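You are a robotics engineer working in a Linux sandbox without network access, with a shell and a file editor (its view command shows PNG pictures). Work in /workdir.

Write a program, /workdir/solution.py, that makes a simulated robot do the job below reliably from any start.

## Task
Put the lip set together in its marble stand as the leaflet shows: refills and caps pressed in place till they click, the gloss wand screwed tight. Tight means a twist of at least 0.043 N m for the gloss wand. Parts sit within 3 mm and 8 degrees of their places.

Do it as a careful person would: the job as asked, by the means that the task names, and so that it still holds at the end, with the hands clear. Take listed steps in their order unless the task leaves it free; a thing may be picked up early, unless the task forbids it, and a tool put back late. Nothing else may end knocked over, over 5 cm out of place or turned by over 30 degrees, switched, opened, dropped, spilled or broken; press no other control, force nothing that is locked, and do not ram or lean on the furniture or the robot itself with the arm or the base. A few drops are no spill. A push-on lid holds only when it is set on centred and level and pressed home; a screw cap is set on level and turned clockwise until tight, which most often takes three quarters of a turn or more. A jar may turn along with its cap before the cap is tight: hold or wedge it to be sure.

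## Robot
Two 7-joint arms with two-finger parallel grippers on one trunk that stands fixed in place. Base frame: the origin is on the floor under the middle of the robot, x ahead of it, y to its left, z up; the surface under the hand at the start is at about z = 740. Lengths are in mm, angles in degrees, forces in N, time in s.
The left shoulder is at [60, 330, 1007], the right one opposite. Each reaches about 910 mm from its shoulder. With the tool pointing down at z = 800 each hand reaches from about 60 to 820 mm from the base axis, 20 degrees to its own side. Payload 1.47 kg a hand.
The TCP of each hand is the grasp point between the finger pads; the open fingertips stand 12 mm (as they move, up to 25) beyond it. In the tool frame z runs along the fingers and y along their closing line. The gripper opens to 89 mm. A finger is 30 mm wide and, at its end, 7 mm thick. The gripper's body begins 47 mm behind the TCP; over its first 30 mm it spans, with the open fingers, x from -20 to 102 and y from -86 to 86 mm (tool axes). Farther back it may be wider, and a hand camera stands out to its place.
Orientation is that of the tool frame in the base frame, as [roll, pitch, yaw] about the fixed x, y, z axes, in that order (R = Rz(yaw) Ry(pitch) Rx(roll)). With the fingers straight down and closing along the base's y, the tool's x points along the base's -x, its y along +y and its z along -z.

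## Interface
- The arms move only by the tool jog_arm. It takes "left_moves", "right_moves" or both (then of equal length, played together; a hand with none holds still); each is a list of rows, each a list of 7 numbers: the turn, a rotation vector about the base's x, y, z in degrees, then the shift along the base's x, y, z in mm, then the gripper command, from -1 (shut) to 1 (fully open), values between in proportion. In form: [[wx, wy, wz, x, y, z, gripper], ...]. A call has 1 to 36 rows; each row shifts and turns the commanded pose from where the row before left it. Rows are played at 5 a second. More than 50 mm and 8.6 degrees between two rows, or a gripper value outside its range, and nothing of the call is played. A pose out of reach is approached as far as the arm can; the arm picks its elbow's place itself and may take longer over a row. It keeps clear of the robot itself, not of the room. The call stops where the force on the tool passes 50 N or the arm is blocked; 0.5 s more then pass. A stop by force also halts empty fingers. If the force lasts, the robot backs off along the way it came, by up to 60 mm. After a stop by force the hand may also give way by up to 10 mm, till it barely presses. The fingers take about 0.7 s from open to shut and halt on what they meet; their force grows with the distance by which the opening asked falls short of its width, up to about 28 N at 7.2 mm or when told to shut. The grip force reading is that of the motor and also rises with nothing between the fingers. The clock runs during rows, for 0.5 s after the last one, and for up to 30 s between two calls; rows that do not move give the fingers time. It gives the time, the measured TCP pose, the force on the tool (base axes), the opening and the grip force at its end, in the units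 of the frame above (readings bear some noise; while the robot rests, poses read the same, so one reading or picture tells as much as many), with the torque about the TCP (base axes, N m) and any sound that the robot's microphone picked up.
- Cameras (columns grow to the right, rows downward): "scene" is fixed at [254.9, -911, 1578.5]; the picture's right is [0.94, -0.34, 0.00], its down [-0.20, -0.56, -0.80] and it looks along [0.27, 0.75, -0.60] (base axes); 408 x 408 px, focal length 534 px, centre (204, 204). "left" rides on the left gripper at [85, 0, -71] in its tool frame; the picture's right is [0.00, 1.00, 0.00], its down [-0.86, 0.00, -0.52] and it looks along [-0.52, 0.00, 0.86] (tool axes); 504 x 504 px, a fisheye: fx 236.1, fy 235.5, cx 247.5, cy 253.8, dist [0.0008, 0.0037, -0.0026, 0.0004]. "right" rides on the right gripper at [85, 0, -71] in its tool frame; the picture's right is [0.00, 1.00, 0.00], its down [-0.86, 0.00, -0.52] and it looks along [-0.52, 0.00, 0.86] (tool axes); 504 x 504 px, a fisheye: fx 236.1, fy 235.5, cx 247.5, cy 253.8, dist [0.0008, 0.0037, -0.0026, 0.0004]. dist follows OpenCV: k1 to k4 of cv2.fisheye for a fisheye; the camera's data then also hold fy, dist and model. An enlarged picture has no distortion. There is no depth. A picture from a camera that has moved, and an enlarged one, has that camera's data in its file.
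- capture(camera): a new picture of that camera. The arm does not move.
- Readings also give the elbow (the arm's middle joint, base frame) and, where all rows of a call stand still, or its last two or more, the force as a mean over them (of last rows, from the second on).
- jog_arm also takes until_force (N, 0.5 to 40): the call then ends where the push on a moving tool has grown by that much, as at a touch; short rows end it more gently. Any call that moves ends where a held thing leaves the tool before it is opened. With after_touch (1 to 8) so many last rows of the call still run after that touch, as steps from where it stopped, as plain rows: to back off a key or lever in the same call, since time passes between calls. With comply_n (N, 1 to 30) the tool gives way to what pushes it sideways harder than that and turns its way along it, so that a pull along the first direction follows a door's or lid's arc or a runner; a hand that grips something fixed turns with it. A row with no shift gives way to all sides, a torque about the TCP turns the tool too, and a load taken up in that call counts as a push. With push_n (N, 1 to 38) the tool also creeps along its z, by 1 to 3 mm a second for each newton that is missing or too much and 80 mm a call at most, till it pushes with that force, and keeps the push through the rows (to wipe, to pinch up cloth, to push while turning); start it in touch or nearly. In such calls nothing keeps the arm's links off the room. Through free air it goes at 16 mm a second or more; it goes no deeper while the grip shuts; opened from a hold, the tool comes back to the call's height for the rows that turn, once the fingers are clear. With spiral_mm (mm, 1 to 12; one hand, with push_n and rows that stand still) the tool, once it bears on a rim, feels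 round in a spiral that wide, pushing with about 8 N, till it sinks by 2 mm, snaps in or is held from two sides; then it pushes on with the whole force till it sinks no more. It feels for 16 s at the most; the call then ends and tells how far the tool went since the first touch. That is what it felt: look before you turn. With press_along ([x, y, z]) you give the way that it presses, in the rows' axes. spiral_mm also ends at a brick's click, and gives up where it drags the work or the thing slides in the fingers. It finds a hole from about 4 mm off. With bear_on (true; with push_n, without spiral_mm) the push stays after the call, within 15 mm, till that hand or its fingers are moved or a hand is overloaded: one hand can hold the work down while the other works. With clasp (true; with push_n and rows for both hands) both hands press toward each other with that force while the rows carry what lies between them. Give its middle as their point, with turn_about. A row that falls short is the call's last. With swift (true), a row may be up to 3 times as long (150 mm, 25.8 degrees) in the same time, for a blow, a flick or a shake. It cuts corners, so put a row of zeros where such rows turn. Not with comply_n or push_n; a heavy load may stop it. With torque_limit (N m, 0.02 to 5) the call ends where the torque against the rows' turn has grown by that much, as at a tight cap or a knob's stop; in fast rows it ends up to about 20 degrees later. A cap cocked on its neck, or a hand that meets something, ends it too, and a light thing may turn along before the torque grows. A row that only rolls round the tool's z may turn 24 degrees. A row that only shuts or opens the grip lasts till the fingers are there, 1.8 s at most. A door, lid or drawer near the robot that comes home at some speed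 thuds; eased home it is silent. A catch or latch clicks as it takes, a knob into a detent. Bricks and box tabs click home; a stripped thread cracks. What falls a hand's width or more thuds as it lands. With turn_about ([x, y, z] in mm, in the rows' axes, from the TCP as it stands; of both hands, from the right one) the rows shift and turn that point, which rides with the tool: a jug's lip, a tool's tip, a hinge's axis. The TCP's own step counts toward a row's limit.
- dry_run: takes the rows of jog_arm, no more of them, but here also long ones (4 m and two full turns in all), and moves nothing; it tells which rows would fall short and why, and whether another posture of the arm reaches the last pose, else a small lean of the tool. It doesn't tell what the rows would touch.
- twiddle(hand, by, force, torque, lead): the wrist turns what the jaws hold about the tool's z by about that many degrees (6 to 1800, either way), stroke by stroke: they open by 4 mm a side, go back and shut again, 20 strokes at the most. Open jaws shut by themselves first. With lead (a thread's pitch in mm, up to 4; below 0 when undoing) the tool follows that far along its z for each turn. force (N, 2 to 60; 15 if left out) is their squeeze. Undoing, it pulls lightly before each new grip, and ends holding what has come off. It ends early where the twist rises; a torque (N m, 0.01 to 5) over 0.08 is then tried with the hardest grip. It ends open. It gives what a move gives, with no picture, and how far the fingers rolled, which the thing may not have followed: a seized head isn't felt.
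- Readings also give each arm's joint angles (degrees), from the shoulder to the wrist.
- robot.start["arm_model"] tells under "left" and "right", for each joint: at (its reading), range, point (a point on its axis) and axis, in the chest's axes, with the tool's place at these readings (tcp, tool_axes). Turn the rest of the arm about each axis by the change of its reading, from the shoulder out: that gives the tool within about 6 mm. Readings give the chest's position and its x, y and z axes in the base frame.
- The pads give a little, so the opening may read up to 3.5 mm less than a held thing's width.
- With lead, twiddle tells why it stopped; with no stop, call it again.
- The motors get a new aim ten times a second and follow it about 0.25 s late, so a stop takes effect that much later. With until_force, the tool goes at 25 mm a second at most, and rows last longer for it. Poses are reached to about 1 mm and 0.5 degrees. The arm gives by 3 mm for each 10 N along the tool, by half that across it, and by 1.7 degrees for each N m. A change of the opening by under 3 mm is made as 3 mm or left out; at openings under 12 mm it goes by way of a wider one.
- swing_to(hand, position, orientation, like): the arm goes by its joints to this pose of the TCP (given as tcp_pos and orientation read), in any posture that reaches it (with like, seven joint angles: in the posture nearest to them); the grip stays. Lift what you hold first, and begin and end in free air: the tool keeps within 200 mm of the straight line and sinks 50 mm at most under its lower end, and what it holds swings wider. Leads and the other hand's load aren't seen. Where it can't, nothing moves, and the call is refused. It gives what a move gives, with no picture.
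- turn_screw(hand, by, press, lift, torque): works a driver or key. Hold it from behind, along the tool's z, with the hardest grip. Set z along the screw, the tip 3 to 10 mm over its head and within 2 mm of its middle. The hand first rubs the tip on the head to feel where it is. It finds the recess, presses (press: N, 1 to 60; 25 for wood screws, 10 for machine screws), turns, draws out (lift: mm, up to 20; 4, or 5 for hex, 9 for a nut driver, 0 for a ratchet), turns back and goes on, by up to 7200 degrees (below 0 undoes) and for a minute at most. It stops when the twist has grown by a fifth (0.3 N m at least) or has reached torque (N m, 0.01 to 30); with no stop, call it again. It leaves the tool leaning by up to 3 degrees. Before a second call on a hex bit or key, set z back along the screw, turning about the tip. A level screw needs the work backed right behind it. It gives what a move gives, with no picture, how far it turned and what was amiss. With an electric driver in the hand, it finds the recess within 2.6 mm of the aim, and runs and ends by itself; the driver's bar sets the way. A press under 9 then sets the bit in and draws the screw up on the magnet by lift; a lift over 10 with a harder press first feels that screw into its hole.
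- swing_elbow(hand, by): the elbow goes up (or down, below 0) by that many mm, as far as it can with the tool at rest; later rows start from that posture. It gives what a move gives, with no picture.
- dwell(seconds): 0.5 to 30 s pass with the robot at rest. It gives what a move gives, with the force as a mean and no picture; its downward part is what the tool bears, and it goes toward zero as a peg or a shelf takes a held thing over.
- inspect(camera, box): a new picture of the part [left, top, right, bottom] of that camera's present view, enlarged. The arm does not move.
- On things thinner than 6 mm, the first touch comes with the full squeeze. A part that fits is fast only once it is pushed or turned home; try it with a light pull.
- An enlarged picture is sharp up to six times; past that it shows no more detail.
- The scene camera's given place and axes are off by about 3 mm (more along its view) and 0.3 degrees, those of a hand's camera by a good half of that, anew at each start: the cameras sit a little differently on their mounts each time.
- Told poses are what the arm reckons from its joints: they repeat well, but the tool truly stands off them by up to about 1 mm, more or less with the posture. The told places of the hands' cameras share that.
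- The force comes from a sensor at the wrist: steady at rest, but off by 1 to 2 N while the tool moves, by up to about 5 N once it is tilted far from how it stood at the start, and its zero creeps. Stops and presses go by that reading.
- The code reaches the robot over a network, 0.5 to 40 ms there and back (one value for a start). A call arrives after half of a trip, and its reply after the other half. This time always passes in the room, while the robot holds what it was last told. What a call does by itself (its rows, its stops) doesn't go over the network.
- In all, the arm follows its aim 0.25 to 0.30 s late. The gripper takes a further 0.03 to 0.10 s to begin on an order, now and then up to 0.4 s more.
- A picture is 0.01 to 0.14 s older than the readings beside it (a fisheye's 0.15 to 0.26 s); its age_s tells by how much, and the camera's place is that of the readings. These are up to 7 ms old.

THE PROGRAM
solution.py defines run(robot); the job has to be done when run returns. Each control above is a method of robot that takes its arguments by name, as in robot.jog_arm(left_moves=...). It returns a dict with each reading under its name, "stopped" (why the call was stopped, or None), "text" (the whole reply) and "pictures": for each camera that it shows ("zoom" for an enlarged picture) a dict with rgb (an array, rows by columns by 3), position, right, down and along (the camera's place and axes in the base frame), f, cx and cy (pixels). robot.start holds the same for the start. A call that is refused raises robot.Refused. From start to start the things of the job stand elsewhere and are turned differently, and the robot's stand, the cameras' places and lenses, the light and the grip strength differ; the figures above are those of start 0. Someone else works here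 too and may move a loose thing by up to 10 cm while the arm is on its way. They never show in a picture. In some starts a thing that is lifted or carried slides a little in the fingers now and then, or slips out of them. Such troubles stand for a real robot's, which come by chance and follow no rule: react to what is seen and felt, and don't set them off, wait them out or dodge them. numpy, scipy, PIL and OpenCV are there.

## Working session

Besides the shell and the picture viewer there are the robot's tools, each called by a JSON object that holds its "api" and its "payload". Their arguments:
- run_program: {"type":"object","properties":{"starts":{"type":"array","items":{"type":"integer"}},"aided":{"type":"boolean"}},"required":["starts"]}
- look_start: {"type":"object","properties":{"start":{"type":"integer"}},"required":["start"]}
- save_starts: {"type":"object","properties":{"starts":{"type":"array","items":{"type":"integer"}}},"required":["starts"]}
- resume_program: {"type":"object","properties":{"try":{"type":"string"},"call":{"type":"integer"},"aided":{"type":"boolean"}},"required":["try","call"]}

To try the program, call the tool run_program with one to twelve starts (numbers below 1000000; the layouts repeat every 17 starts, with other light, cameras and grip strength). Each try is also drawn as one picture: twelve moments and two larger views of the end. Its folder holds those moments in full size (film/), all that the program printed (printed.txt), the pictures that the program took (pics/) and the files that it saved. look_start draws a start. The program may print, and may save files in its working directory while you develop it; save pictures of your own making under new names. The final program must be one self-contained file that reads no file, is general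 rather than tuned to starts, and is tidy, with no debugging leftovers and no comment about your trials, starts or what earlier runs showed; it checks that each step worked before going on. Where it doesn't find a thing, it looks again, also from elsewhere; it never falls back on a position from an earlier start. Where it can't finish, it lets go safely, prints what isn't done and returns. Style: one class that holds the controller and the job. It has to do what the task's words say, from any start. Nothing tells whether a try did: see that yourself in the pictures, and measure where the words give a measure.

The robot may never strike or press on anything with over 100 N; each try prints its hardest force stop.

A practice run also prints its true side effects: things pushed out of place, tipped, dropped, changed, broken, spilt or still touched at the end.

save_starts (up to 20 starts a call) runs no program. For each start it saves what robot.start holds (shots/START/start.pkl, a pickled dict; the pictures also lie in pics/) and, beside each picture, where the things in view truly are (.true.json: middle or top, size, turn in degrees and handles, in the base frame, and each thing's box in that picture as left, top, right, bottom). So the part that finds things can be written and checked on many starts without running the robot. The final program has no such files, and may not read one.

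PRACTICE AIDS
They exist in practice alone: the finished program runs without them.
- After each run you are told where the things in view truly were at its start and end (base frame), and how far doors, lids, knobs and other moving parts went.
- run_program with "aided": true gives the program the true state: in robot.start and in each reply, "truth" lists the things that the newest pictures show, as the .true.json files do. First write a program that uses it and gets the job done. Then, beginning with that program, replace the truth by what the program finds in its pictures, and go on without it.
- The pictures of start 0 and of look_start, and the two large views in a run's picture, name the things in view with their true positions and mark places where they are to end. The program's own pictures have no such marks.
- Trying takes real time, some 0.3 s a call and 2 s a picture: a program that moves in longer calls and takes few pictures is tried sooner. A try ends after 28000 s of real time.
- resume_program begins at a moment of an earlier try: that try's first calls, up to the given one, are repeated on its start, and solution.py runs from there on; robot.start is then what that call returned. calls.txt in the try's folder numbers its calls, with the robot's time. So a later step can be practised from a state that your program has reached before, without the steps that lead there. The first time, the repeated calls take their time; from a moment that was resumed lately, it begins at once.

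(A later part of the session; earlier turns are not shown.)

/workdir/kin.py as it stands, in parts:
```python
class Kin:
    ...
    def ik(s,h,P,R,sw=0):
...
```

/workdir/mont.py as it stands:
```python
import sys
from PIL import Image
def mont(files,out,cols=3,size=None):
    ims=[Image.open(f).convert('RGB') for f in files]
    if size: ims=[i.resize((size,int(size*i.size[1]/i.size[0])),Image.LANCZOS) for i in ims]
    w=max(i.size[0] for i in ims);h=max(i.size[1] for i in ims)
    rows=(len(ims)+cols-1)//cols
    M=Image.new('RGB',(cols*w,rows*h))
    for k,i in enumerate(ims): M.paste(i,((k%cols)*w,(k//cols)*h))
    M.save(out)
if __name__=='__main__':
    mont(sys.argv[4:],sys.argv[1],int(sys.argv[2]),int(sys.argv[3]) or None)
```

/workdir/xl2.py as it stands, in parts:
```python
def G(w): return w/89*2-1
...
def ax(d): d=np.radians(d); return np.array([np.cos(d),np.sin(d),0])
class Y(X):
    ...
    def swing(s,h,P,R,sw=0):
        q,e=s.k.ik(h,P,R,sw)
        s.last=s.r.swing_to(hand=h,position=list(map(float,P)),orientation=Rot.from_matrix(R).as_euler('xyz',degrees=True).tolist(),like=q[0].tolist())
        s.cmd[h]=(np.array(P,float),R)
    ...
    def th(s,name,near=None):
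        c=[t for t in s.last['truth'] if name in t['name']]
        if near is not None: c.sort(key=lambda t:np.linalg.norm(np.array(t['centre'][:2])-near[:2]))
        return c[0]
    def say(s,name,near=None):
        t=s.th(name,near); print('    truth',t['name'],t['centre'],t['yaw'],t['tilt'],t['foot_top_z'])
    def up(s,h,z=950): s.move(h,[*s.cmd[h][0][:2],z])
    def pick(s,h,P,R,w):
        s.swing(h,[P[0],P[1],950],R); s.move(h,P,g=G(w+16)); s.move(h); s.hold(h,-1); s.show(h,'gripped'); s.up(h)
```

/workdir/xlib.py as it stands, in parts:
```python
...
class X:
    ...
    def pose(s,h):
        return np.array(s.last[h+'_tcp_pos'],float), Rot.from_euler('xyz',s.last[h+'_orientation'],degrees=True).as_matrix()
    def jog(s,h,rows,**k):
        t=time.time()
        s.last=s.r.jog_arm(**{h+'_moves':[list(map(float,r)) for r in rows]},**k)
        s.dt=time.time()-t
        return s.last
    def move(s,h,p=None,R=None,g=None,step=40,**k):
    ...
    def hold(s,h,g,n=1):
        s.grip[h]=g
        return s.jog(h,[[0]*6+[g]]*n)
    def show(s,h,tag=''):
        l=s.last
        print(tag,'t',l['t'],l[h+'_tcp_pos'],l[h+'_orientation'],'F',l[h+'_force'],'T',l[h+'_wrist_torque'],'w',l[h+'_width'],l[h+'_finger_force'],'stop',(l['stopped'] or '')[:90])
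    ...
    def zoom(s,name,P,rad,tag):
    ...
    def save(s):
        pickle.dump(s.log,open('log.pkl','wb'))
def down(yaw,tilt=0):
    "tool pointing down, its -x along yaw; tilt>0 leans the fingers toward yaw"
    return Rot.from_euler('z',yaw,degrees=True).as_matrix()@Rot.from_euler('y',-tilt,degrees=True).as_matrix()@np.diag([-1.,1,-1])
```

View /workdir/runs/009_start7/refill0_in.png

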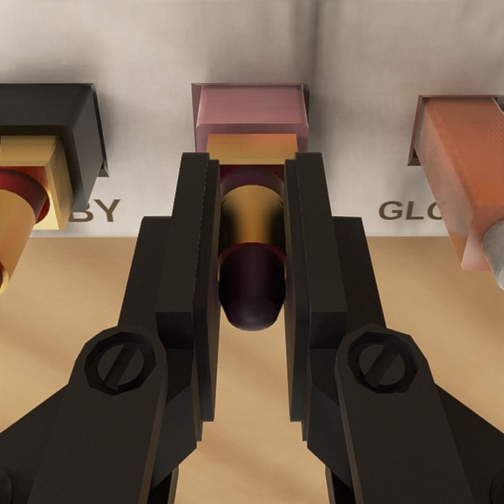

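```bash
cd /workdir; cat xlib.py kin.py xl2.py > solution.py; cat >> solution.py <<'E'
def run(robot):
    x=Y(robot); S=np.array([490,29,0.]); a=ax(-46); h='right'; R=down(-46+270)
    def push(f,n=5,**k):
        x.jog(h,[[0]*6+[x.grip[h]]]*n,push_n=f,**k); x.cmd[h]=x.pose(h); x.show(h,f'push {f}')
    for off,fs in [(0,[10,14,18,22,26,30,34]),(-52,[30])]:
        T=S+a*off
        x.move(h,T+[0,0,880],R,g=G(26)); x.move(h,T+[0,0,821.5]); x.hold(h,-1)
        for f in fs:
            push(f,10 if f<30 else 15); x.say('refill',T)
            if 'heard' in x.last: break
        x.zoom(h,T+[0,0,800],45,f'refill{off}_in')
        x.hold(h,G(26)); x.show(h,'open'); x.up(h,880); x.say('refill',T)
    # wand
    x.up(h); x.pick(h,np.array([566.5,-310,812+24.]),down(-113+270),19)
    T=S+a*52
    x.move(h,T+[0,0,950],R,step=20); x.show(h,'carried')
    x.move(h,T+[0,0,813+77+8]); x.say('wand'); x.zoom(h,T+[0,0,830],45,'wand_hover')
    x.move(h,T+[0,0,830],step=2,until_force=6); x.show(h,'in'); x.say('wand'); x.zoom(h,T+[0,0,830],45,'wand_in')
    x.save()
E
tail -1 runs/009_start7/calls.txt
```

```text
70 117.6 s jog_arm
```

{"api": "resume_program", "payload": {"try": "runs/009_start7", "call": 70, "aided": true}}

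```text
start 7: the program crashed; ended at 129 s after 6 calls; force stops 0; side effects: ls refill plum is still touched; picture: runs/010_start7/film.png
truly, at the start (base frame, mm): marble lipstick stand middle [490.0, 29.0, 753.0], turned -46.0 degrees; lipstick case middle [617.0, 165.0, 762.0], turned -164.0 degrees; lipstick case middle [599.0, 277.0, 762.0], turned 12.0 degrees; lip gloss tube middle [679.0, -128.0, 772.0], turned 24.0 degrees; lipstick refill middle [588.0, -258.0, 778.0], turned -113.0 degrees; square lipstick cap middle [665.0, 19.0, 752.0], turned 176.0 degrees; lipstick refill middle [605.0, -217.0, 778.0], turned -113.0 degrees; square lipstick cap middle [694.0, 254.0, 752.0], turned -174.0 degrees; gloss wand middle [567.0, -310.0, 799.0], turned -113.0 degrees; refill holder middle [585.0, -265.0, 771.0], turned -113.0 degrees
truly, at the end (base frame, mm): marble lipstick stand middle [490.0, 29.0, 753.0], turned -46.0 degrees; lipstick case middle [454.0, 67.0, 770.0], turned -136.0 degrees; lipstick case middle [491.0, 29.0, 770.0], turned 44.0 degrees; lip gloss tube middle [526.0, -8.0, 780.0], turned 44.0 degrees; lipstick refill middle [454.0, 67.0, 791.0], turned -35.0 degrees; square lipstick cap middle [665.0, 19.0, 752.0], turned 176.0 degrees; lipstick refill middle [491.0, 30.0, 790.0], turned -37.0 degrees; square lipstick cap middle [694.0, 254.0, 752.0], turned -174.0 degrees; gloss wand middle [566.0, -310.0, 799.0], turned -112.0 degrees; refill holder middle [585.0, -265.0, 771.0], turned -112.0 degrees; lip set leaflet middle [878.0, 36.0, 873.0], turned -83.0 degrees
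push 10 t 123.5 [490.7, 29.4, 822.1] [179.9, -0.2, 44.1] F [-2.8, -2.2, 10.3] T [-0.09, 0.15, 0.0] w 14.0 27.6 stop 
    truth lipstick refill [491.0, 29.0, 791.0] -37.0 0 [757.0, 825.0]
push 14 t 126.1 [490.9, 29.6, 822.0] [179.9, -0.2, 44.1] F [-4.6, -4.3, 15.5] T [-0.1, 0.26, 0.0] w 14.0 27.7 stop 
    truth lipstick refill [491.0, 30.0, 791.0] -37.0 0 [757.0, 825.0]
push 18 t 128.7 [491.1, 30.2, 820.9] [179.9, -0.2, 44.1] F [-6.4, -5.7, 19.0] T [-0.12, 0.27, -0.01] w 14.0 28.0 stop 
    >> ['heard: snap'] ['heard']
    truth lipstick refill [491.0, 30.0, 790.0] -37.0 1 [756.0, 824.0]
Traceback (most recent call last):
  File "solution.py", line 132, in run
    x.zoom(h,T+[0,0,800],45,f'refill{off}_in')
    ~~~~~~^^^^^^^^^^^^^^^^^^^^^^^^^^^^^^^^^^^^
  File "solution.py", line 39, in zoom
    cam=s.r.start['pictures']['scene'] if name=='scene' else s.handcam(name)
                                                             ~~~~~~~~~^^^^^^
  File "solution.py", line 36, in handcam
    p,R=s.pose(h); c=dict(s.r.start['pictures'][h]) if not hasattr(s,'c0') else dict(s.c0)
                          ~~~~~~~~~~~~~~~~~~~~~^^^
KeyError: 'right'
```

```bash
cd /workdir; d=$(ls -d runs/* | tail -1); echo $d; cut -c1-220 $d/printed.txt | head -70; tail -1 $d/calls.txt; cd $d; python3 ../../mont.py ../../pics/m.png 4 400 refill*.png wand*.png
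```

```text
runs/010_start7
push 10 t 123.5 [490.7, 29.4, 822.1] [179.9, -0.2, 44.1] F [-2.8, -2.2, 10.3] T [-0.09, 0.15, 0.0] w 14.0 27.6 stop 
    truth lipstick refill [491.0, 29.0, 791.0] -37.0 0 [757.0, 825.0]
push 14 t 126.1 [490.9, 29.6, 822.0] [179.9, -0.2, 44.1] F [-4.6, -4.3, 15.5] T [-0.1, 0.26, 0.0] w 14.0 27.7 stop 
    truth lipstick refill [491.0, 30.0, 791.0] -37.0 0 [757.0, 825.0]
push 18 t 128.7 [491.1, 30.2, 820.9] [179.9, -0.2, 44.1] F [-6.4, -5.7, 19.0] T [-0.12, 0.27, -0.01] w 14.0 28.0 stop 
    >> ['heard: snap'] ['heard']
    truth lipstick refill [491.0, 30.0, 790.0] -37.0 1 [756.0, 824.0]
Traceback (most recent call last):
  File "solution.py", line 132, in run
    x.zoom(h,T+[0,0,800],45,f'refill{off}_in')
    ~~~~~~^^^^^^^^^^^^^^^^^^^^^^^^^^^^^^^^^^^^
  File "solution.py", line 39, in zoom
    cam=s.r.start['pictures']['scene'] if name=='scene' else s.handcam(name)
                                                             ~~~~~~~~~^^^^^^
  File "solution.py", line 36, in handcam
    p,R=s.pose(h); c=dict(s.r.start['pictures'][h]) if not hasattr(s,'c0') else dict(s.c0)
                          ~~~~~~~~~~~~~~~~~~~~~^^^
KeyError: 'right'
76 128.7 s jog_armTraceback (most recent call last):
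  File "/workdir/runs/010_start7/../../mont.py", line 12, in <module>
    mont(sys.argv[4:],sys.argv[1],int(sys.argv[2]),int(sys.argv[3]) or None)
    ~~~~^^^^^^^^^^^^^^^^^^^^^^^^^^^^^^^^^^^^^^^^^^^^^^^^^^^^^^^^^^^^^^^^^^^^
  File "/workdir/runs/010_start7/../../mont.py", line 4, in mont
    ims=[Image.open(f).convert('RGB') for f in files]
         ~~~~~~~~~~^^^
    fp = builtins.open(filename, "rb")
FileNotFoundError: [Errno 2] No such file or directory: 'refill*.png'
```

```bash
cd /workdir; python3 - <<'E'
s=open('xlib.py').read()
s=s.replace("c=dict(s.r.start['pictures'][h]) if not hasattr(s,'c0') else dict(s.c0)","c=dict(f=236.1,fy=235.5,cx=247.5,cy=253.8,dist=[0.0008,0.0037,-0.0026,0.0004],model='fisheye',rgb=np.zeros((504,504,3)))")
open('xlib.py','w').write(s)
E
cat xlib.py kin.py xl2.py > solution.py; cat >> solution.py <<'E'
def run(robot):
    x=Y(robot); S=np.array([490.3,29.3,0.]); a=ax(-46); h='right'; R=down(-46+270)
    def push(f,n=5,**k):
        x.jog(h,[[0]*6+[x.grip[h]]]*n,push_n=f,**k); x.cmd[h]=x.pose(h); x.show(h,f'push {f}')
    for off,fs,k in [(0,[25],{}),(-52,[25,25],dict(comply_n=2))]:
        T=S+a*off
        x.move(h,T+[0,0,880],R,g=G(26)); x.move(h,T+[0,0,821.5]); x.hold(h,-1)
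        for f in fs:
            push(f,15,**k); x.say('refill',T)
            if 'heard' in x.last: break
        x.zoom(h,T+[0,0,800],45,f'refill{off}_in')
        x.hold(h,G(26)); x.show(h,'open'); x.up(h,880); x.say('refill',T)
    # wand
    x.up(h); x.pick(h,np.array([566.5,-310,812+24.]),down(-113+270),19)
    T=S+a*52
    x.move(h,T+[0,0,950],R,step=20); x.show(h,'carried')
    x.move(h,T+[0,0,813+77+8]); x.say('wand'); x.zoom(h,T+[0,0,830],45,'wand_hover')
    x.move(h,T+[0,0,830],step=2,until_force=6); x.show(h,'in'); x.say('wand'); x.zoom(h,T+[0,0,830],45,'wand_in')
    x.save()
E
```

```text
(no output)
```

{"api": "resume_program", "payload": {"try": "runs/009_start7", "call": 70, "aided": true}}

```text
start 7: the program ran to its end; ended at 160 s after 26 calls; force stops 0; side effects: ls wand is still touched; picture: runs/011_start7/film.png
truly, at the start (base frame, mm): marble lipstick stand middle [490.0, 29.0, 753.0], turned -46.0 degrees; lipstick case middle [617.0, 165.0, 762.0], turned -164.0 degrees; lipstick case middle [599.0, 277.0, 762.0], turned 12.0 degrees; lip gloss tube middle [679.0, -128.0, 772.0], turned 24.0 degrees; lipstick refill middle [588.0, -258.0, 778.0], turned -113.0 degrees; square lipstick cap middle [665.0, 19.0, 752.0], turned 176.0 degrees; lipstick refill middle [605.0, -217.0, 778.0], turned -113.0 degrees; square lipstick cap middle [694.0, 254.0, 752.0], turned -174.0 degrees; gloss wand middle [567.0, -310.0, 799.0], turned -113.0 degrees; refill holder middle [585.0, -265.0, 771.0], turned -113.0 degrees
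truly, at the end (base frame, mm): marble lipstick stand middle [490.0, 29.0, 753.0], turned -46.0 degrees; lipstick case middle [453.0, 66.0, 770.0], turned -136.0 degrees; lipstick case middle [490.0, 29.0, 770.0], turned 44.0 degrees; lip gloss tube middle [527.0, -8.0, 780.0], turned 44.0 degrees; lipstick refill middle [453.0, 66.0, 791.0], turned -35.0 degrees; square lipstick cap middle [665.0, 19.0, 752.0], turned 176.0 degrees; lipstick refill middle [490.0, 29.0, 790.0], turned -37.0 degrees; square lipstick cap middle [694.0, 254.0, 752.0], turned -174.0 degrees; gloss wand middle [527.0, -8.0, 806.0], turned -45.0 degrees; refill holder middle [585.0, -265.0, 771.0], turned -112.0 degrees; lip set leaflet middle [878.0, 36.0, 873.0], turned -83.0 degrees
push 25 t 124.5 [492.2, 31.2, 820.1] [179.8, -0.5, 44.1] F [-7.3, -6.6, 24.4] T [-0.17, 0.27, -0.01] w 13.6 27.4 stop 
    >> ['heard: snap'] ['heard']
    truth lipstick refill [492.0, 30.0, 790.0] -37.0 3 [756.0, 824.0]
open t 126.6 [491.9, 31.0, 820.6] [179.8, -0.5, 44.1] F [0.4, -0.3, -0.2] T [0.05, 0.06, 0.0] w 25.6 0.0 stop 
    truth lipstick refill [490.0, 29.0, 790.0] -37.0 0 [756.0, 824.0]
push 25 t 134.2 [452.3, 65.6, 806.8] [179.8, -0.2, 44.2] F [-0.3, -1.2, 26.0] T [0.04, -0.01, -0.01] w 19.6 28.0 stop 
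    truth lipstick refill [454.0, 67.0, 791.0] -35.0 0 [757.0, 825.0]
push 25 t 137.8 [452.4, 65.7, 806.7] [179.8, -0.1, 44.3] F [-1.2, -1.0, 26.3] T [0.01, 0.07, -0.02] w 19.6 27.9 stop 
    truth lipstick refill [454.0, 67.0, 791.0] -35.0 0 [757.0, 825.0]
open t 139.8 [451.5, 65.4, 806.8] [179.8, -0.1, 44.2] F [0.2, -0.4, -0.1] T [0.07, 0.03, 0.0] w 26.0 0.1 stop 
    truth lipstick refill [453.0, 66.0, 791.0] -35.0 0 [757.0, 825.0]
gripped t 146.8 [566.4, -309.9, 835.7] [-179.9, -0.1, -23.2] F [0.6, -0.1, 0.4] T [0.04, 0.08, 0.0] w 18.8 27.6 stop 
carried t 152.3 [526.2, -7.5, 950.0] [180.0, 0.1, 44.2] F [0.0, -0.6, -0.3] T [0.09, 0.0, 0.0] w 18.8 27.9 stop 
    truth gloss wand [527.0, -8.0, 862.0] -45.0 0 [821.0, 903.0]
in t 160.2 [526.4, -7.4, 842.7] [180.0, 0.1, 44.1] F [0.4, -0.2, 0.6] T [0.03, 0.06, 0.0] w 18.8 27.7 stop stopped in row 31 (right hand): the force on the tool changed by as much as was asked; the
    truth gloss wand [527.0, -8.0, 806.0] -45.0 0 [766.0, 847.0]
```

```bash
cd /workdir; d=$(ls -d runs/* | tail -1); echo $d; tail -1 $d/calls.txt; cd $d; python3 ../../mont.py ../../pics/m.png 4 400 refill*.png wand*.png
```

```text
runs/011_start7
96 160.2 s inspect
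```

View /workdir/pics/m.png

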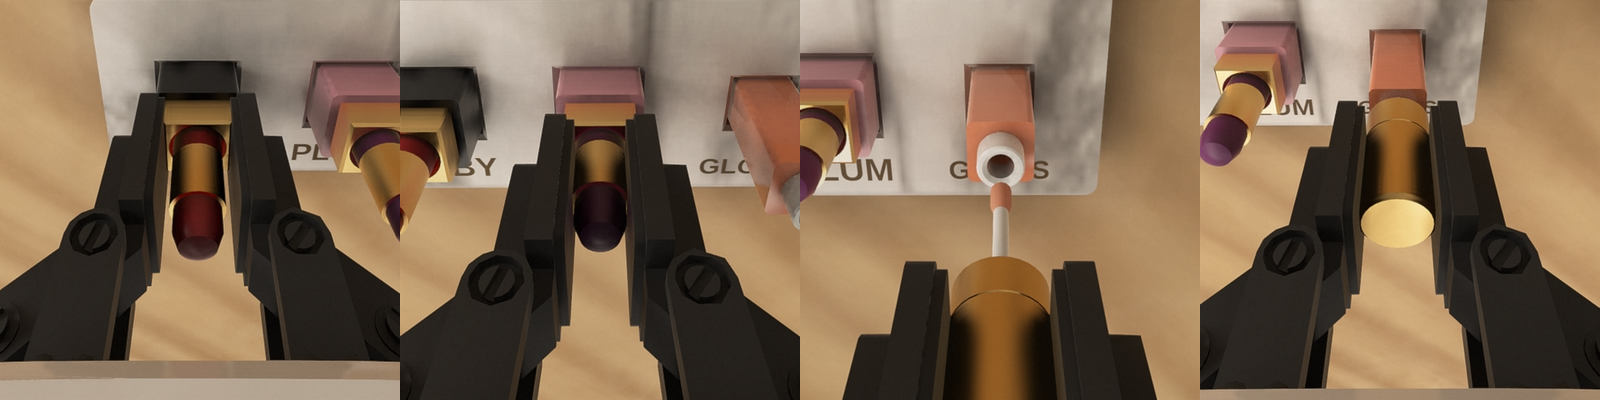

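```bash
cd /workdir; cat xlib.py kin.py xl2.py > solution.py; cat >> solution.py <<'E'
def run(robot):
    x=Y(robot); S=np.array([490.3,29.3,0.]); a=ax(-46); h='right'; R=down(-46+270)
    def push(f,n=5,**k):
        x.jog(h,[[0]*6+[x.grip[h]]]*n,push_n=f,**k); x.cmd[h]=x.pose(h); x.show(h,f'push {f}')
    x.last=robot.twiddle(hand=h,by=720,force=15,torque=0.06,lead=2); x.show(h,'twiddle'); x.say('wand'); x.say('tube'); x.say('stand'); print(x.last[h+'_joint angles'])
    x.cmd[h]=x.pose(h); x.grip[h]=G(28)
    x.zoom(h,S+a*52+[0,0,830],45,'wand_done')
    x.up(h,900); x.say('wand')
    T=S-a*52
    x.move(h,T+[0,0,900],R,g=G(26)); x.move(h,T+[0,0,821.5]); x.show(h,'around'); x.hold(h,-1); x.show(h,'shut')
    for f in [10,14,16,18,20,22,24,26]:
        push(f,8,comply_n=2); x.say('refill',T)
        if 'heard' in x.last: break
    x.hold(h,G(26)); x.up(h,900); x.say('refill',T)
    x.save()
E
```

```text
(no output)
```

{"api": "resume_program", "payload": {"try": "runs/011_start7", "call": 96, "aided": true}}

```text
start 7: the program ran to its end; ended at 214 s after 11 calls; force stops 0; side effects: none; picture: runs/012_start7/film.png
truly, at the start (base frame, mm): marble lipstick stand middle [490.0, 29.0, 753.0], turned -46.0 degrees; lipstick case middle [617.0, 165.0, 762.0], turned -164.0 degrees; lipstick case middle [599.0, 277.0, 762.0], turned 12.0 degrees; lip gloss tube middle [679.0, -128.0, 772.0], turned 24.0 degrees; lipstick refill middle [588.0, -258.0, 778.0], turned -113.0 degrees; square lipstick cap middle [665.0, 19.0, 752.0], turned 176.0 degrees; lipstick refill middle [605.0, -217.0, 778.0], turned -113.0 degrees; square lipstick cap middle [694.0, 254.0, 752.0], turned -174.0 degrees; gloss wand middle [567.0, -310.0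, 799.0], turned -113.0 degrees; refill holder middle [585.0, -265.0, 771.0], turned -113.0 degrees
truly, at the end (base frame, mm): marble lipstick stand middle [490.0, 29.0, 753.0], turned -46.0 degrees; lipstick case middle [454.0, 67.0, 770.0], turned -136.0 degrees; lipstick case middle [490.0, 29.0, 770.0], turned 44.0 degrees; lip gloss tube middle [526.0, -8.0, 780.0], turned 45.0 degrees; lipstick refill middle [454.0, 67.0, 790.0], turned -34.0 degrees; square lipstick cap middle [665.0, 19.0, 752.0], turned 176.0 degrees; lipstick refill middle [490.0, 29.0, 790.0], turned -37.0 degrees; square lipstick cap middle [694.0, 254.0, 752.0], turned -174.0 degrees; gloss wand middle [526.0, -8.0, 802.0], turned 151.0 degrees; refill holder middle [585.0, -265.0, 771.0], turned -112.0 degrees; lip set leaflet middle [878.0, 36.0, 873.0], turned -83.0 degrees
twiddle t 197.6 [525.5, -7.6, 840.5] [-179.7, -0.3, -82.0] F [0.4, -0.4, 0.2] T [0.05, 0.06, 0.0] w 28.4 0.2 stop the twist at the wrist rose to the torque asked for
    >> ['fingers rolled: 514.0', 'strokes: 5'] ['fingers rolled', 'strokes']
    truth gloss wand [526.0, -8.0, 802.0] 151.0 0 [761.0, 842.0]
    truth lip gloss tube [526.0, -8.0, 780.0] 45.0 0 [748.0, 813.0]
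    truth marble lipstick stand [490.0, 29.0, 753.0] -46.0 0 [740.0, 766.0]
[50.6, 27.5, -18.0, 103.3, 10.1, 50.7, 110.1]
    truth gloss wand [526.0, -8.0, 802.0] 151.0 0 [761.0, 842.0]
around t 203.7 [453.7, 66.2, 821.1] [-180.0, -0.1, 43.8] F [-0.1, 0.1, 0.2] T [0.0, -0.02, -0.01] w 25.6 0.0 stop 
shut t 204.9 [453.9, 65.7, 820.8] [-180.0, -0.1, 43.8] F [0.1, -0.1, -0.1] T [0.05, 0.02, 0.0] w 13.6 28.4 stop 
push 10 t 207.1 [454.4, 67.2, 820.5] [-180.0, 0.2, 43.8] F [-0.5, -0.7, 9.8] T [-0.01, 0.04, 0.01] w 13.6 27.6 stop 
    truth lipstick refill [455.0, 67.0, 791.0] -34.0 0 [757.0, 825.0]
push 14 t 209.3 [454.7, 67.4, 820.3] [-180.0, 0.1, 43.8] F [-1.6, -1.2, 14.1] T [-0.04, 0.11, 0.0] w 13.6 28.2 stop 
    truth lipstick refill [455.0, 67.0, 791.0] -34.0 0 [757.0, 825.0]
push 16 t 211.4 [454.3, 66.8, 819.2] [180.0, -0.1, 43.8] F [-1.0, -1.0, 15.2] T [-0.03, 0.07, 0.0] w 13.6 28.2 stop 
    >> ['heard: snap'] ['heard']
    truth lipstick refill [454.0, 67.0, 790.0] -34.0 0 [756.0, 824.0]
    truth lipstick refill [454.0, 67.0, 790.0] -34.0 0 [756.0, 824.0]
```

```bash
cd /workdir; cat xlib.py kin.py xl2.py > solution.py; cat >> solution.py <<'E'
def run(robot):
    x=Y(robot); S=np.array([490.3,29.3,0.]); a=ax(-46); h='right'
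    def push(f,n=5,**k):
        x.jog(h,[[0]*6+[x.grip[h]]]*n,push_n=f,**k); x.cmd[h]=x.pose(h); x.show(h,f'push {f}')
    x.grip[h]=G(26)
    x.up(h); C=np.array([665,19,0.])
    x.swing(h,C+[0,0,900],down(176-60)); x.zoom(h,C+[0,0,752],40,'cap_a')
    x.pick(h,C+[0,0,742+24],down(176),25); x.say('cap',C)
    C=np.array([560,-120,0.]); x.move(h,C+[0,0,900],down(176-90+1));  x.move(h,C+[0,0,900],down(20)); x.show(h,'turned'); print(x.last[h+'_joint angles'])
    x.move(h,C+[0,0,772]); x.move(h,C+[0,0,760],step=2,until_force=4); x.show(h,'down'); x.hold(h,G(40)); x.up(h,900); x.say('cap',C)
    t=x.th('cap',C); C=np.array(t['centre']); print(t)
    # closed end toward the robot; hand leans over it, camera on top
    R=down(20+180,-55); tip=np.array([16,0,24.])*[-1,1,1]
    P=C-ax(20)*8; P[2]=742; P=P-R@tip
    x.swing(h,[P[0],P[1],900],R); x.move(h,P+[0,0,40],g=G(41)); x.zoom(h,C,45,'cap_b'); x.move(h,P); x.show(h,'around'); x.zoom(h,C,45,'cap_c'); x.hold(h,-1); x.show(h,'shut'); x.say('cap',C)
    # cap frame: z toward closed end, origin at the open end
    Rc=np.stack([[0,0,1.],np.cross(-ax(20),[0,0,1.]),-ax(20)],1); Oc=np.array([C[0],C[1],752.5])+ax(20)*24
    pl,Rl=Rc.T@(P-Oc),Rc.T@R; print(pl,Rl)
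    x.up(h,900)
    Rn=Rot.from_euler('z',-46+0,degrees=True).as_matrix()
    T=S-a*52
    best=None
    for y in (0,90,180,270):
        Rn=Rot.from_euler('z',-46+y,degrees=True).as_matrix(); q,e=x.k.ik(h,T+[0,0,782]+Rn@pl,Rn@Rl); print(y,q,e)
        if e<1 and (best is None or abs(q[0][6])<best[0]): best=(abs(q[0][6]),Rn)
    Rn=best[1]; P=T+Rn@pl
    x.swing(h,P+[0,0,900],Rn@Rl); x.show(h,'swung'); x.say('cap',T)
    x.move(h,P+[0,0,832]); x.zoom(h,T+[0,0,815],55,'cap_d'); x.say('cap',T)
    x.move(h,P+[0,0,798],step=3,until_force=5); x.zoom(h,T+[0,0,800],45,'cap_e'); x.say('cap',T)
    x.move(h,P+[0,0,778],step=1,until_force=8); x.show(h,'in'); x.say('cap',T);  x.zoom(h,T+[0,0,800],45,'cap_f')
    for f in [6,8,10,12,14,16,18,20,22,24,26]:
        push(f,8,comply_n=2,press_along=[0,0,-1]); x.say('cap',T)
        if 'heard' in x.last: break
    x.hold(h,G(37)); x.up(h,900); x.say('cap',T); x.zoom(h,T+[0,0,800],60,'cap_g')
    x.save()
E
tail -1 runs/012_start7/calls.txt
```

```text
107 214.0 s jog_arm
```

{"api": "resume_program", "payload": {"try": "runs/012_start7", "call": 107, "aided": true}}

```text
start 7: the program crashed; ended at 253 s after 27 calls; force stops 0; side effects: ls cap ruby is still touched; picture: runs/013_start7/film.png
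truly, at the start (base frame, mm): marble lipstick stand middle [490.0, 29.0, 753.0], turned -46.0 degrees; lipstick case middle [617.0, 165.0, 762.0], turned -164.0 degrees; lipstick case middle [599.0, 277.0, 762.0], turned 12.0 degrees; lip gloss tube middle [679.0, -128.0, 772.0], turned 24.0 degrees; lipstick refill middle [588.0, -258.0, 778.0], turned -113.0 degrees; square lipstick cap middle [665.0, 19.0, 752.0], turned 176.0 degrees; lipstick refill middle [605.0, -217.0, 778.0], turned -113.0 degrees; square lipstick cap middle [694.0, 254.0, 752.0], turned -174.0 degrees; gloss wand middle [567.0, -310.0, 799.0], turned -113.0 degrees; refill holder middle [585.0, -265.0, 771.0], turned -113.0 degrees
truly, at the end (base frame, mm): marble lipstick stand middle [418.0, 87.0, 753.0], turned -42.0 degrees; lipstick case middle [380.0, 122.0, 770.0], turned -132.0 degrees; lipstick case middle [419.0, 86.0, 770.0], turned 48.0 degrees; lip gloss tube middle [458.0, 52.0, 781.0], turned 48.0 degrees; lipstick refill middle [380.0, 122.0, 790.0], turned -30.0 degrees; square lipstick cap middle [456.0, 69.0, 866.0], turned 134.0 degrees; lipstick refill middle [419.0, 86.0, 790.0], turned -33.0 degrees; square lipstick cap middle [694.0, 254.0, 752.0], turned -174.0 degrees; gloss wand middle [458.0, 53.0, 802.0], turned 168.0 degrees; refill holder middle [585.0, -265.0, 771.0], turned -112.0 degrees; lip set leaflet middle [878.0, 36.0, 873.0], turned -83.0 degrees
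rned t 231.4 [558.4, -120.9, 899.1] [-179.7, -0.1, -159.9] F [0.4, -0.5, -0.2] T [0.07, 0.05, 0.01] w 25.2 27.8 stop 
[48.5, 19.3, -28.5, 106.2, 10.5, 57.2, 175.4]
down t 234.4 [558.2, -121.1, 766.0] [-179.7, -0.2, -159.7] F [0.6, -0.6, 0.4] T [0.08, 0.07, 0.01] w 25.2 27.9 stop stopped in row 5 (right hand): the force on the tool changed by as much as was asked; the 
    truth square lipstick cap [559.0, -121.0, 752.0] 20.0 90 [740.0, 765.0]
{'name': 'square lipstick cap', 'centre': [559.0, -121.0, 752.0], 'size': [25.0, 25.0, 48.0], 'yaw': 20.0, 'tilt': 90, 'foot_top_z': [740.0, 765.0]}
around t 243.8 [541.9, -127.3, 768.8] [-179.9, -55.1, 19.9] F [0.0, -0.7, 0.4] T [0.05, 0.02, 0.08] w 40.0 0.0 stop 
shut t 245.0 [541.6, -127.4, 768.5] [-179.9, -55.1, 19.9] F [0.3, -0.5, 0.5] T [0.02, 0.07, 0.07] w 24.8 28.2 stop 
    truth square lipstick cap [559.0, -121.0, 753.0] 40.0 90 [740.0, 765.0]
[16.4  0.  42.5] [[ 0.8  0.  -0.6]
 [-0.  -1.   0. ]
 [-0.6 -0.  -0.8]]
0 [[31.5 32.9  0.  99.2 39.  62.7 54.5]] [0.]
90 [[ 44.9  77.9   0.   16.1   0.6 120.4   1. ]] [8.5]
180 [[ 58.9  33.9   0.   97.4 -37.9  64.5 -53.5]] [0.]
270 [[ 47.2  17.5   0.  140.2   8.3 -12.8 174.5]] [0.]
swung t 250.7 [442.8, 78.4, 942.8] [-179.7, 34.9, 134.0] F [0.3, -0.5, -0.3] T [0.05, 0.01, 0.0] w 24.8 28.0 stop 
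    truth square lipstick cap [454.0, 67.0, 924.0] 134.0 0 [900.0, 948.0]
    truth square lipstick cap [455.0, 68.0, 866.0] 134.0 1 [842.0, 890.0]
    truth square lipstick cap [456.0, 69.0, 866.0] 134.0 2 [842.0, 891.0]
Traceback (most recent call last):
  File "solution.py", line 151, in run
    x.move(h,P+[0,0,778],step=1,until_force=8); x.show(h,'in'); x.say('cap',T);  x.zoom(h,T+[0,0,800],45,'cap_f')
    ~~~~~~^^^^^^^^^^^^^^^^^^^^^^^^^^^^^^^^^^^^
  File "solution.py", line 105, in move
    s.jog(h,rows,**k)
    ~~~~~^^^^^^^^^^^^
  File "solution.py", line 11, in jog
    s.last=s.r.jog_arm(**{h+'_moves':[list(map(float,r)) for r in rows]},**k)
           ~~~~~~~~~~~^^^^^^^^^^^^^^^^^^^^^^^^^^^^^^^^^^^^^^^^^^^^^^^^^^^^^^^
Refused: the rows must be a list of 1 to 36 entries
```

```bash
cd /workdir; d=$(ls -d runs/* | tail -1); echo $d; cut -c1-200 $d/printed.txt | head -30; tail -1 $d/calls.txt; cd $d; python3 ../../mont.py ../../pics/m.png 4 400 cap*.png
```

```text
runs/013_start7
gripped t 223.9 [663.9, 18.6, 765.8] [-179.9, -0.3, -3.9] F [0.2, -0.1, 0.2] T [0.01, 0.03, -0.01] w 25.2 27.7 stop 
    truth square lipstick cap [664.0, 18.0, 937.0] -120.0 90 [924.0, 949.0]
turned t 231.4 [558.4, -120.9, 899.1] [-179.7, -0.1, -159.9] F [0.4, -0.5, -0.2] T [0.07, 0.05, 0.01] w 25.2 27.8 stop 
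[48.5, 19.3, -28.5, 106.2, 10.5, 57.2, 175.4]
down t 234.4 [558.2, -121.1, 766.0] [-179.7, -0.2, -159.7] F [0.6, -0.6, 0.4] T [0.08, 0.07, 0.01] w 25.2 27.9 stop stopped in row 5 (right hand): the force on the tool changed by as much as was asked
    truth square lipstick cap [559.0, -121.0, 752.0] 20.0 90 [740.0, 765.0]
{'name': 'square lipstick cap', 'centre': [559.0, -121.0, 752.0], 'size': [25.0, 25.0, 48.0], 'yaw': 20.0, 'tilt': 90, 'foot_top_z': [740.0, 765.0]}
around t 243.8 [541.9, -127.3, 768.8] [-179.9, -55.1, 19.9] F [0.0, -0.7, 0.4] T [0.05, 0.02, 0.08] w 40.0 0.0 stop 
shut t 245.0 [541.6, -127.4, 768.5] [-179.9, -55.1, 19.9] F [0.3, -0.5, 0.5] T [0.02, 0.07, 0.07] w 24.8 28.2 stop 
    truth square lipstick cap [559.0, -121.0, 753.0] 40.0 90 [740.0, 765.0]
[16.4  0.  42.5] [[ 0.8  0.  -0.6]
 [-0.  -1.   0. ]
 [-0.6 -0.  -0.8]]
0 [[31.5 32.9  0.  99.2 39.  62.7 54.5]] [0.]
90 [[ 44.9  77.9   0.   16.1   0.6 120.4   1. ]] [8.5]
180 [[ 58.9  33.9   0.   97.4 -37.9  64.5 -53.5]] [0.]
270 [[ 47.2  17.5   0.  140.2   8.3 -12.8 174.5]] [0.]
swung t 250.7 [442.8, 78.4, 942.8] [-179.7, 34.9, 134.0] F [0.3, -0.5, -0.3] T [0.05, 0.01, 0.0] w 24.8 28.0 stop 
    truth square lipstick cap [454.0, 67.0, 924.0] 134.0 0 [900.0, 948.0]
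    truth square lipstick cap [455.0, 68.0, 866.0] 134.0 1 [842.0, 890.0]
    truth square lipstick cap [456.0, 69.0, 866.0] 134.0 2 [842.0, 891.0]
Traceback (most recent call last):
  File "solution.py", line 151, in run
    x.move(h,P+[0,0,778],step=1,until_force=8); x.show(h,'in'); x.say('cap',T);  x.zoom(h,T+[0,0,800],45,'cap_f')
    ~~~~~~^^^^^^^^^^^^^^^^^^^^^^^^^^^^^^^^^^^^
  File "solution.py", line 105, in move
133 253.2 s inspect
```

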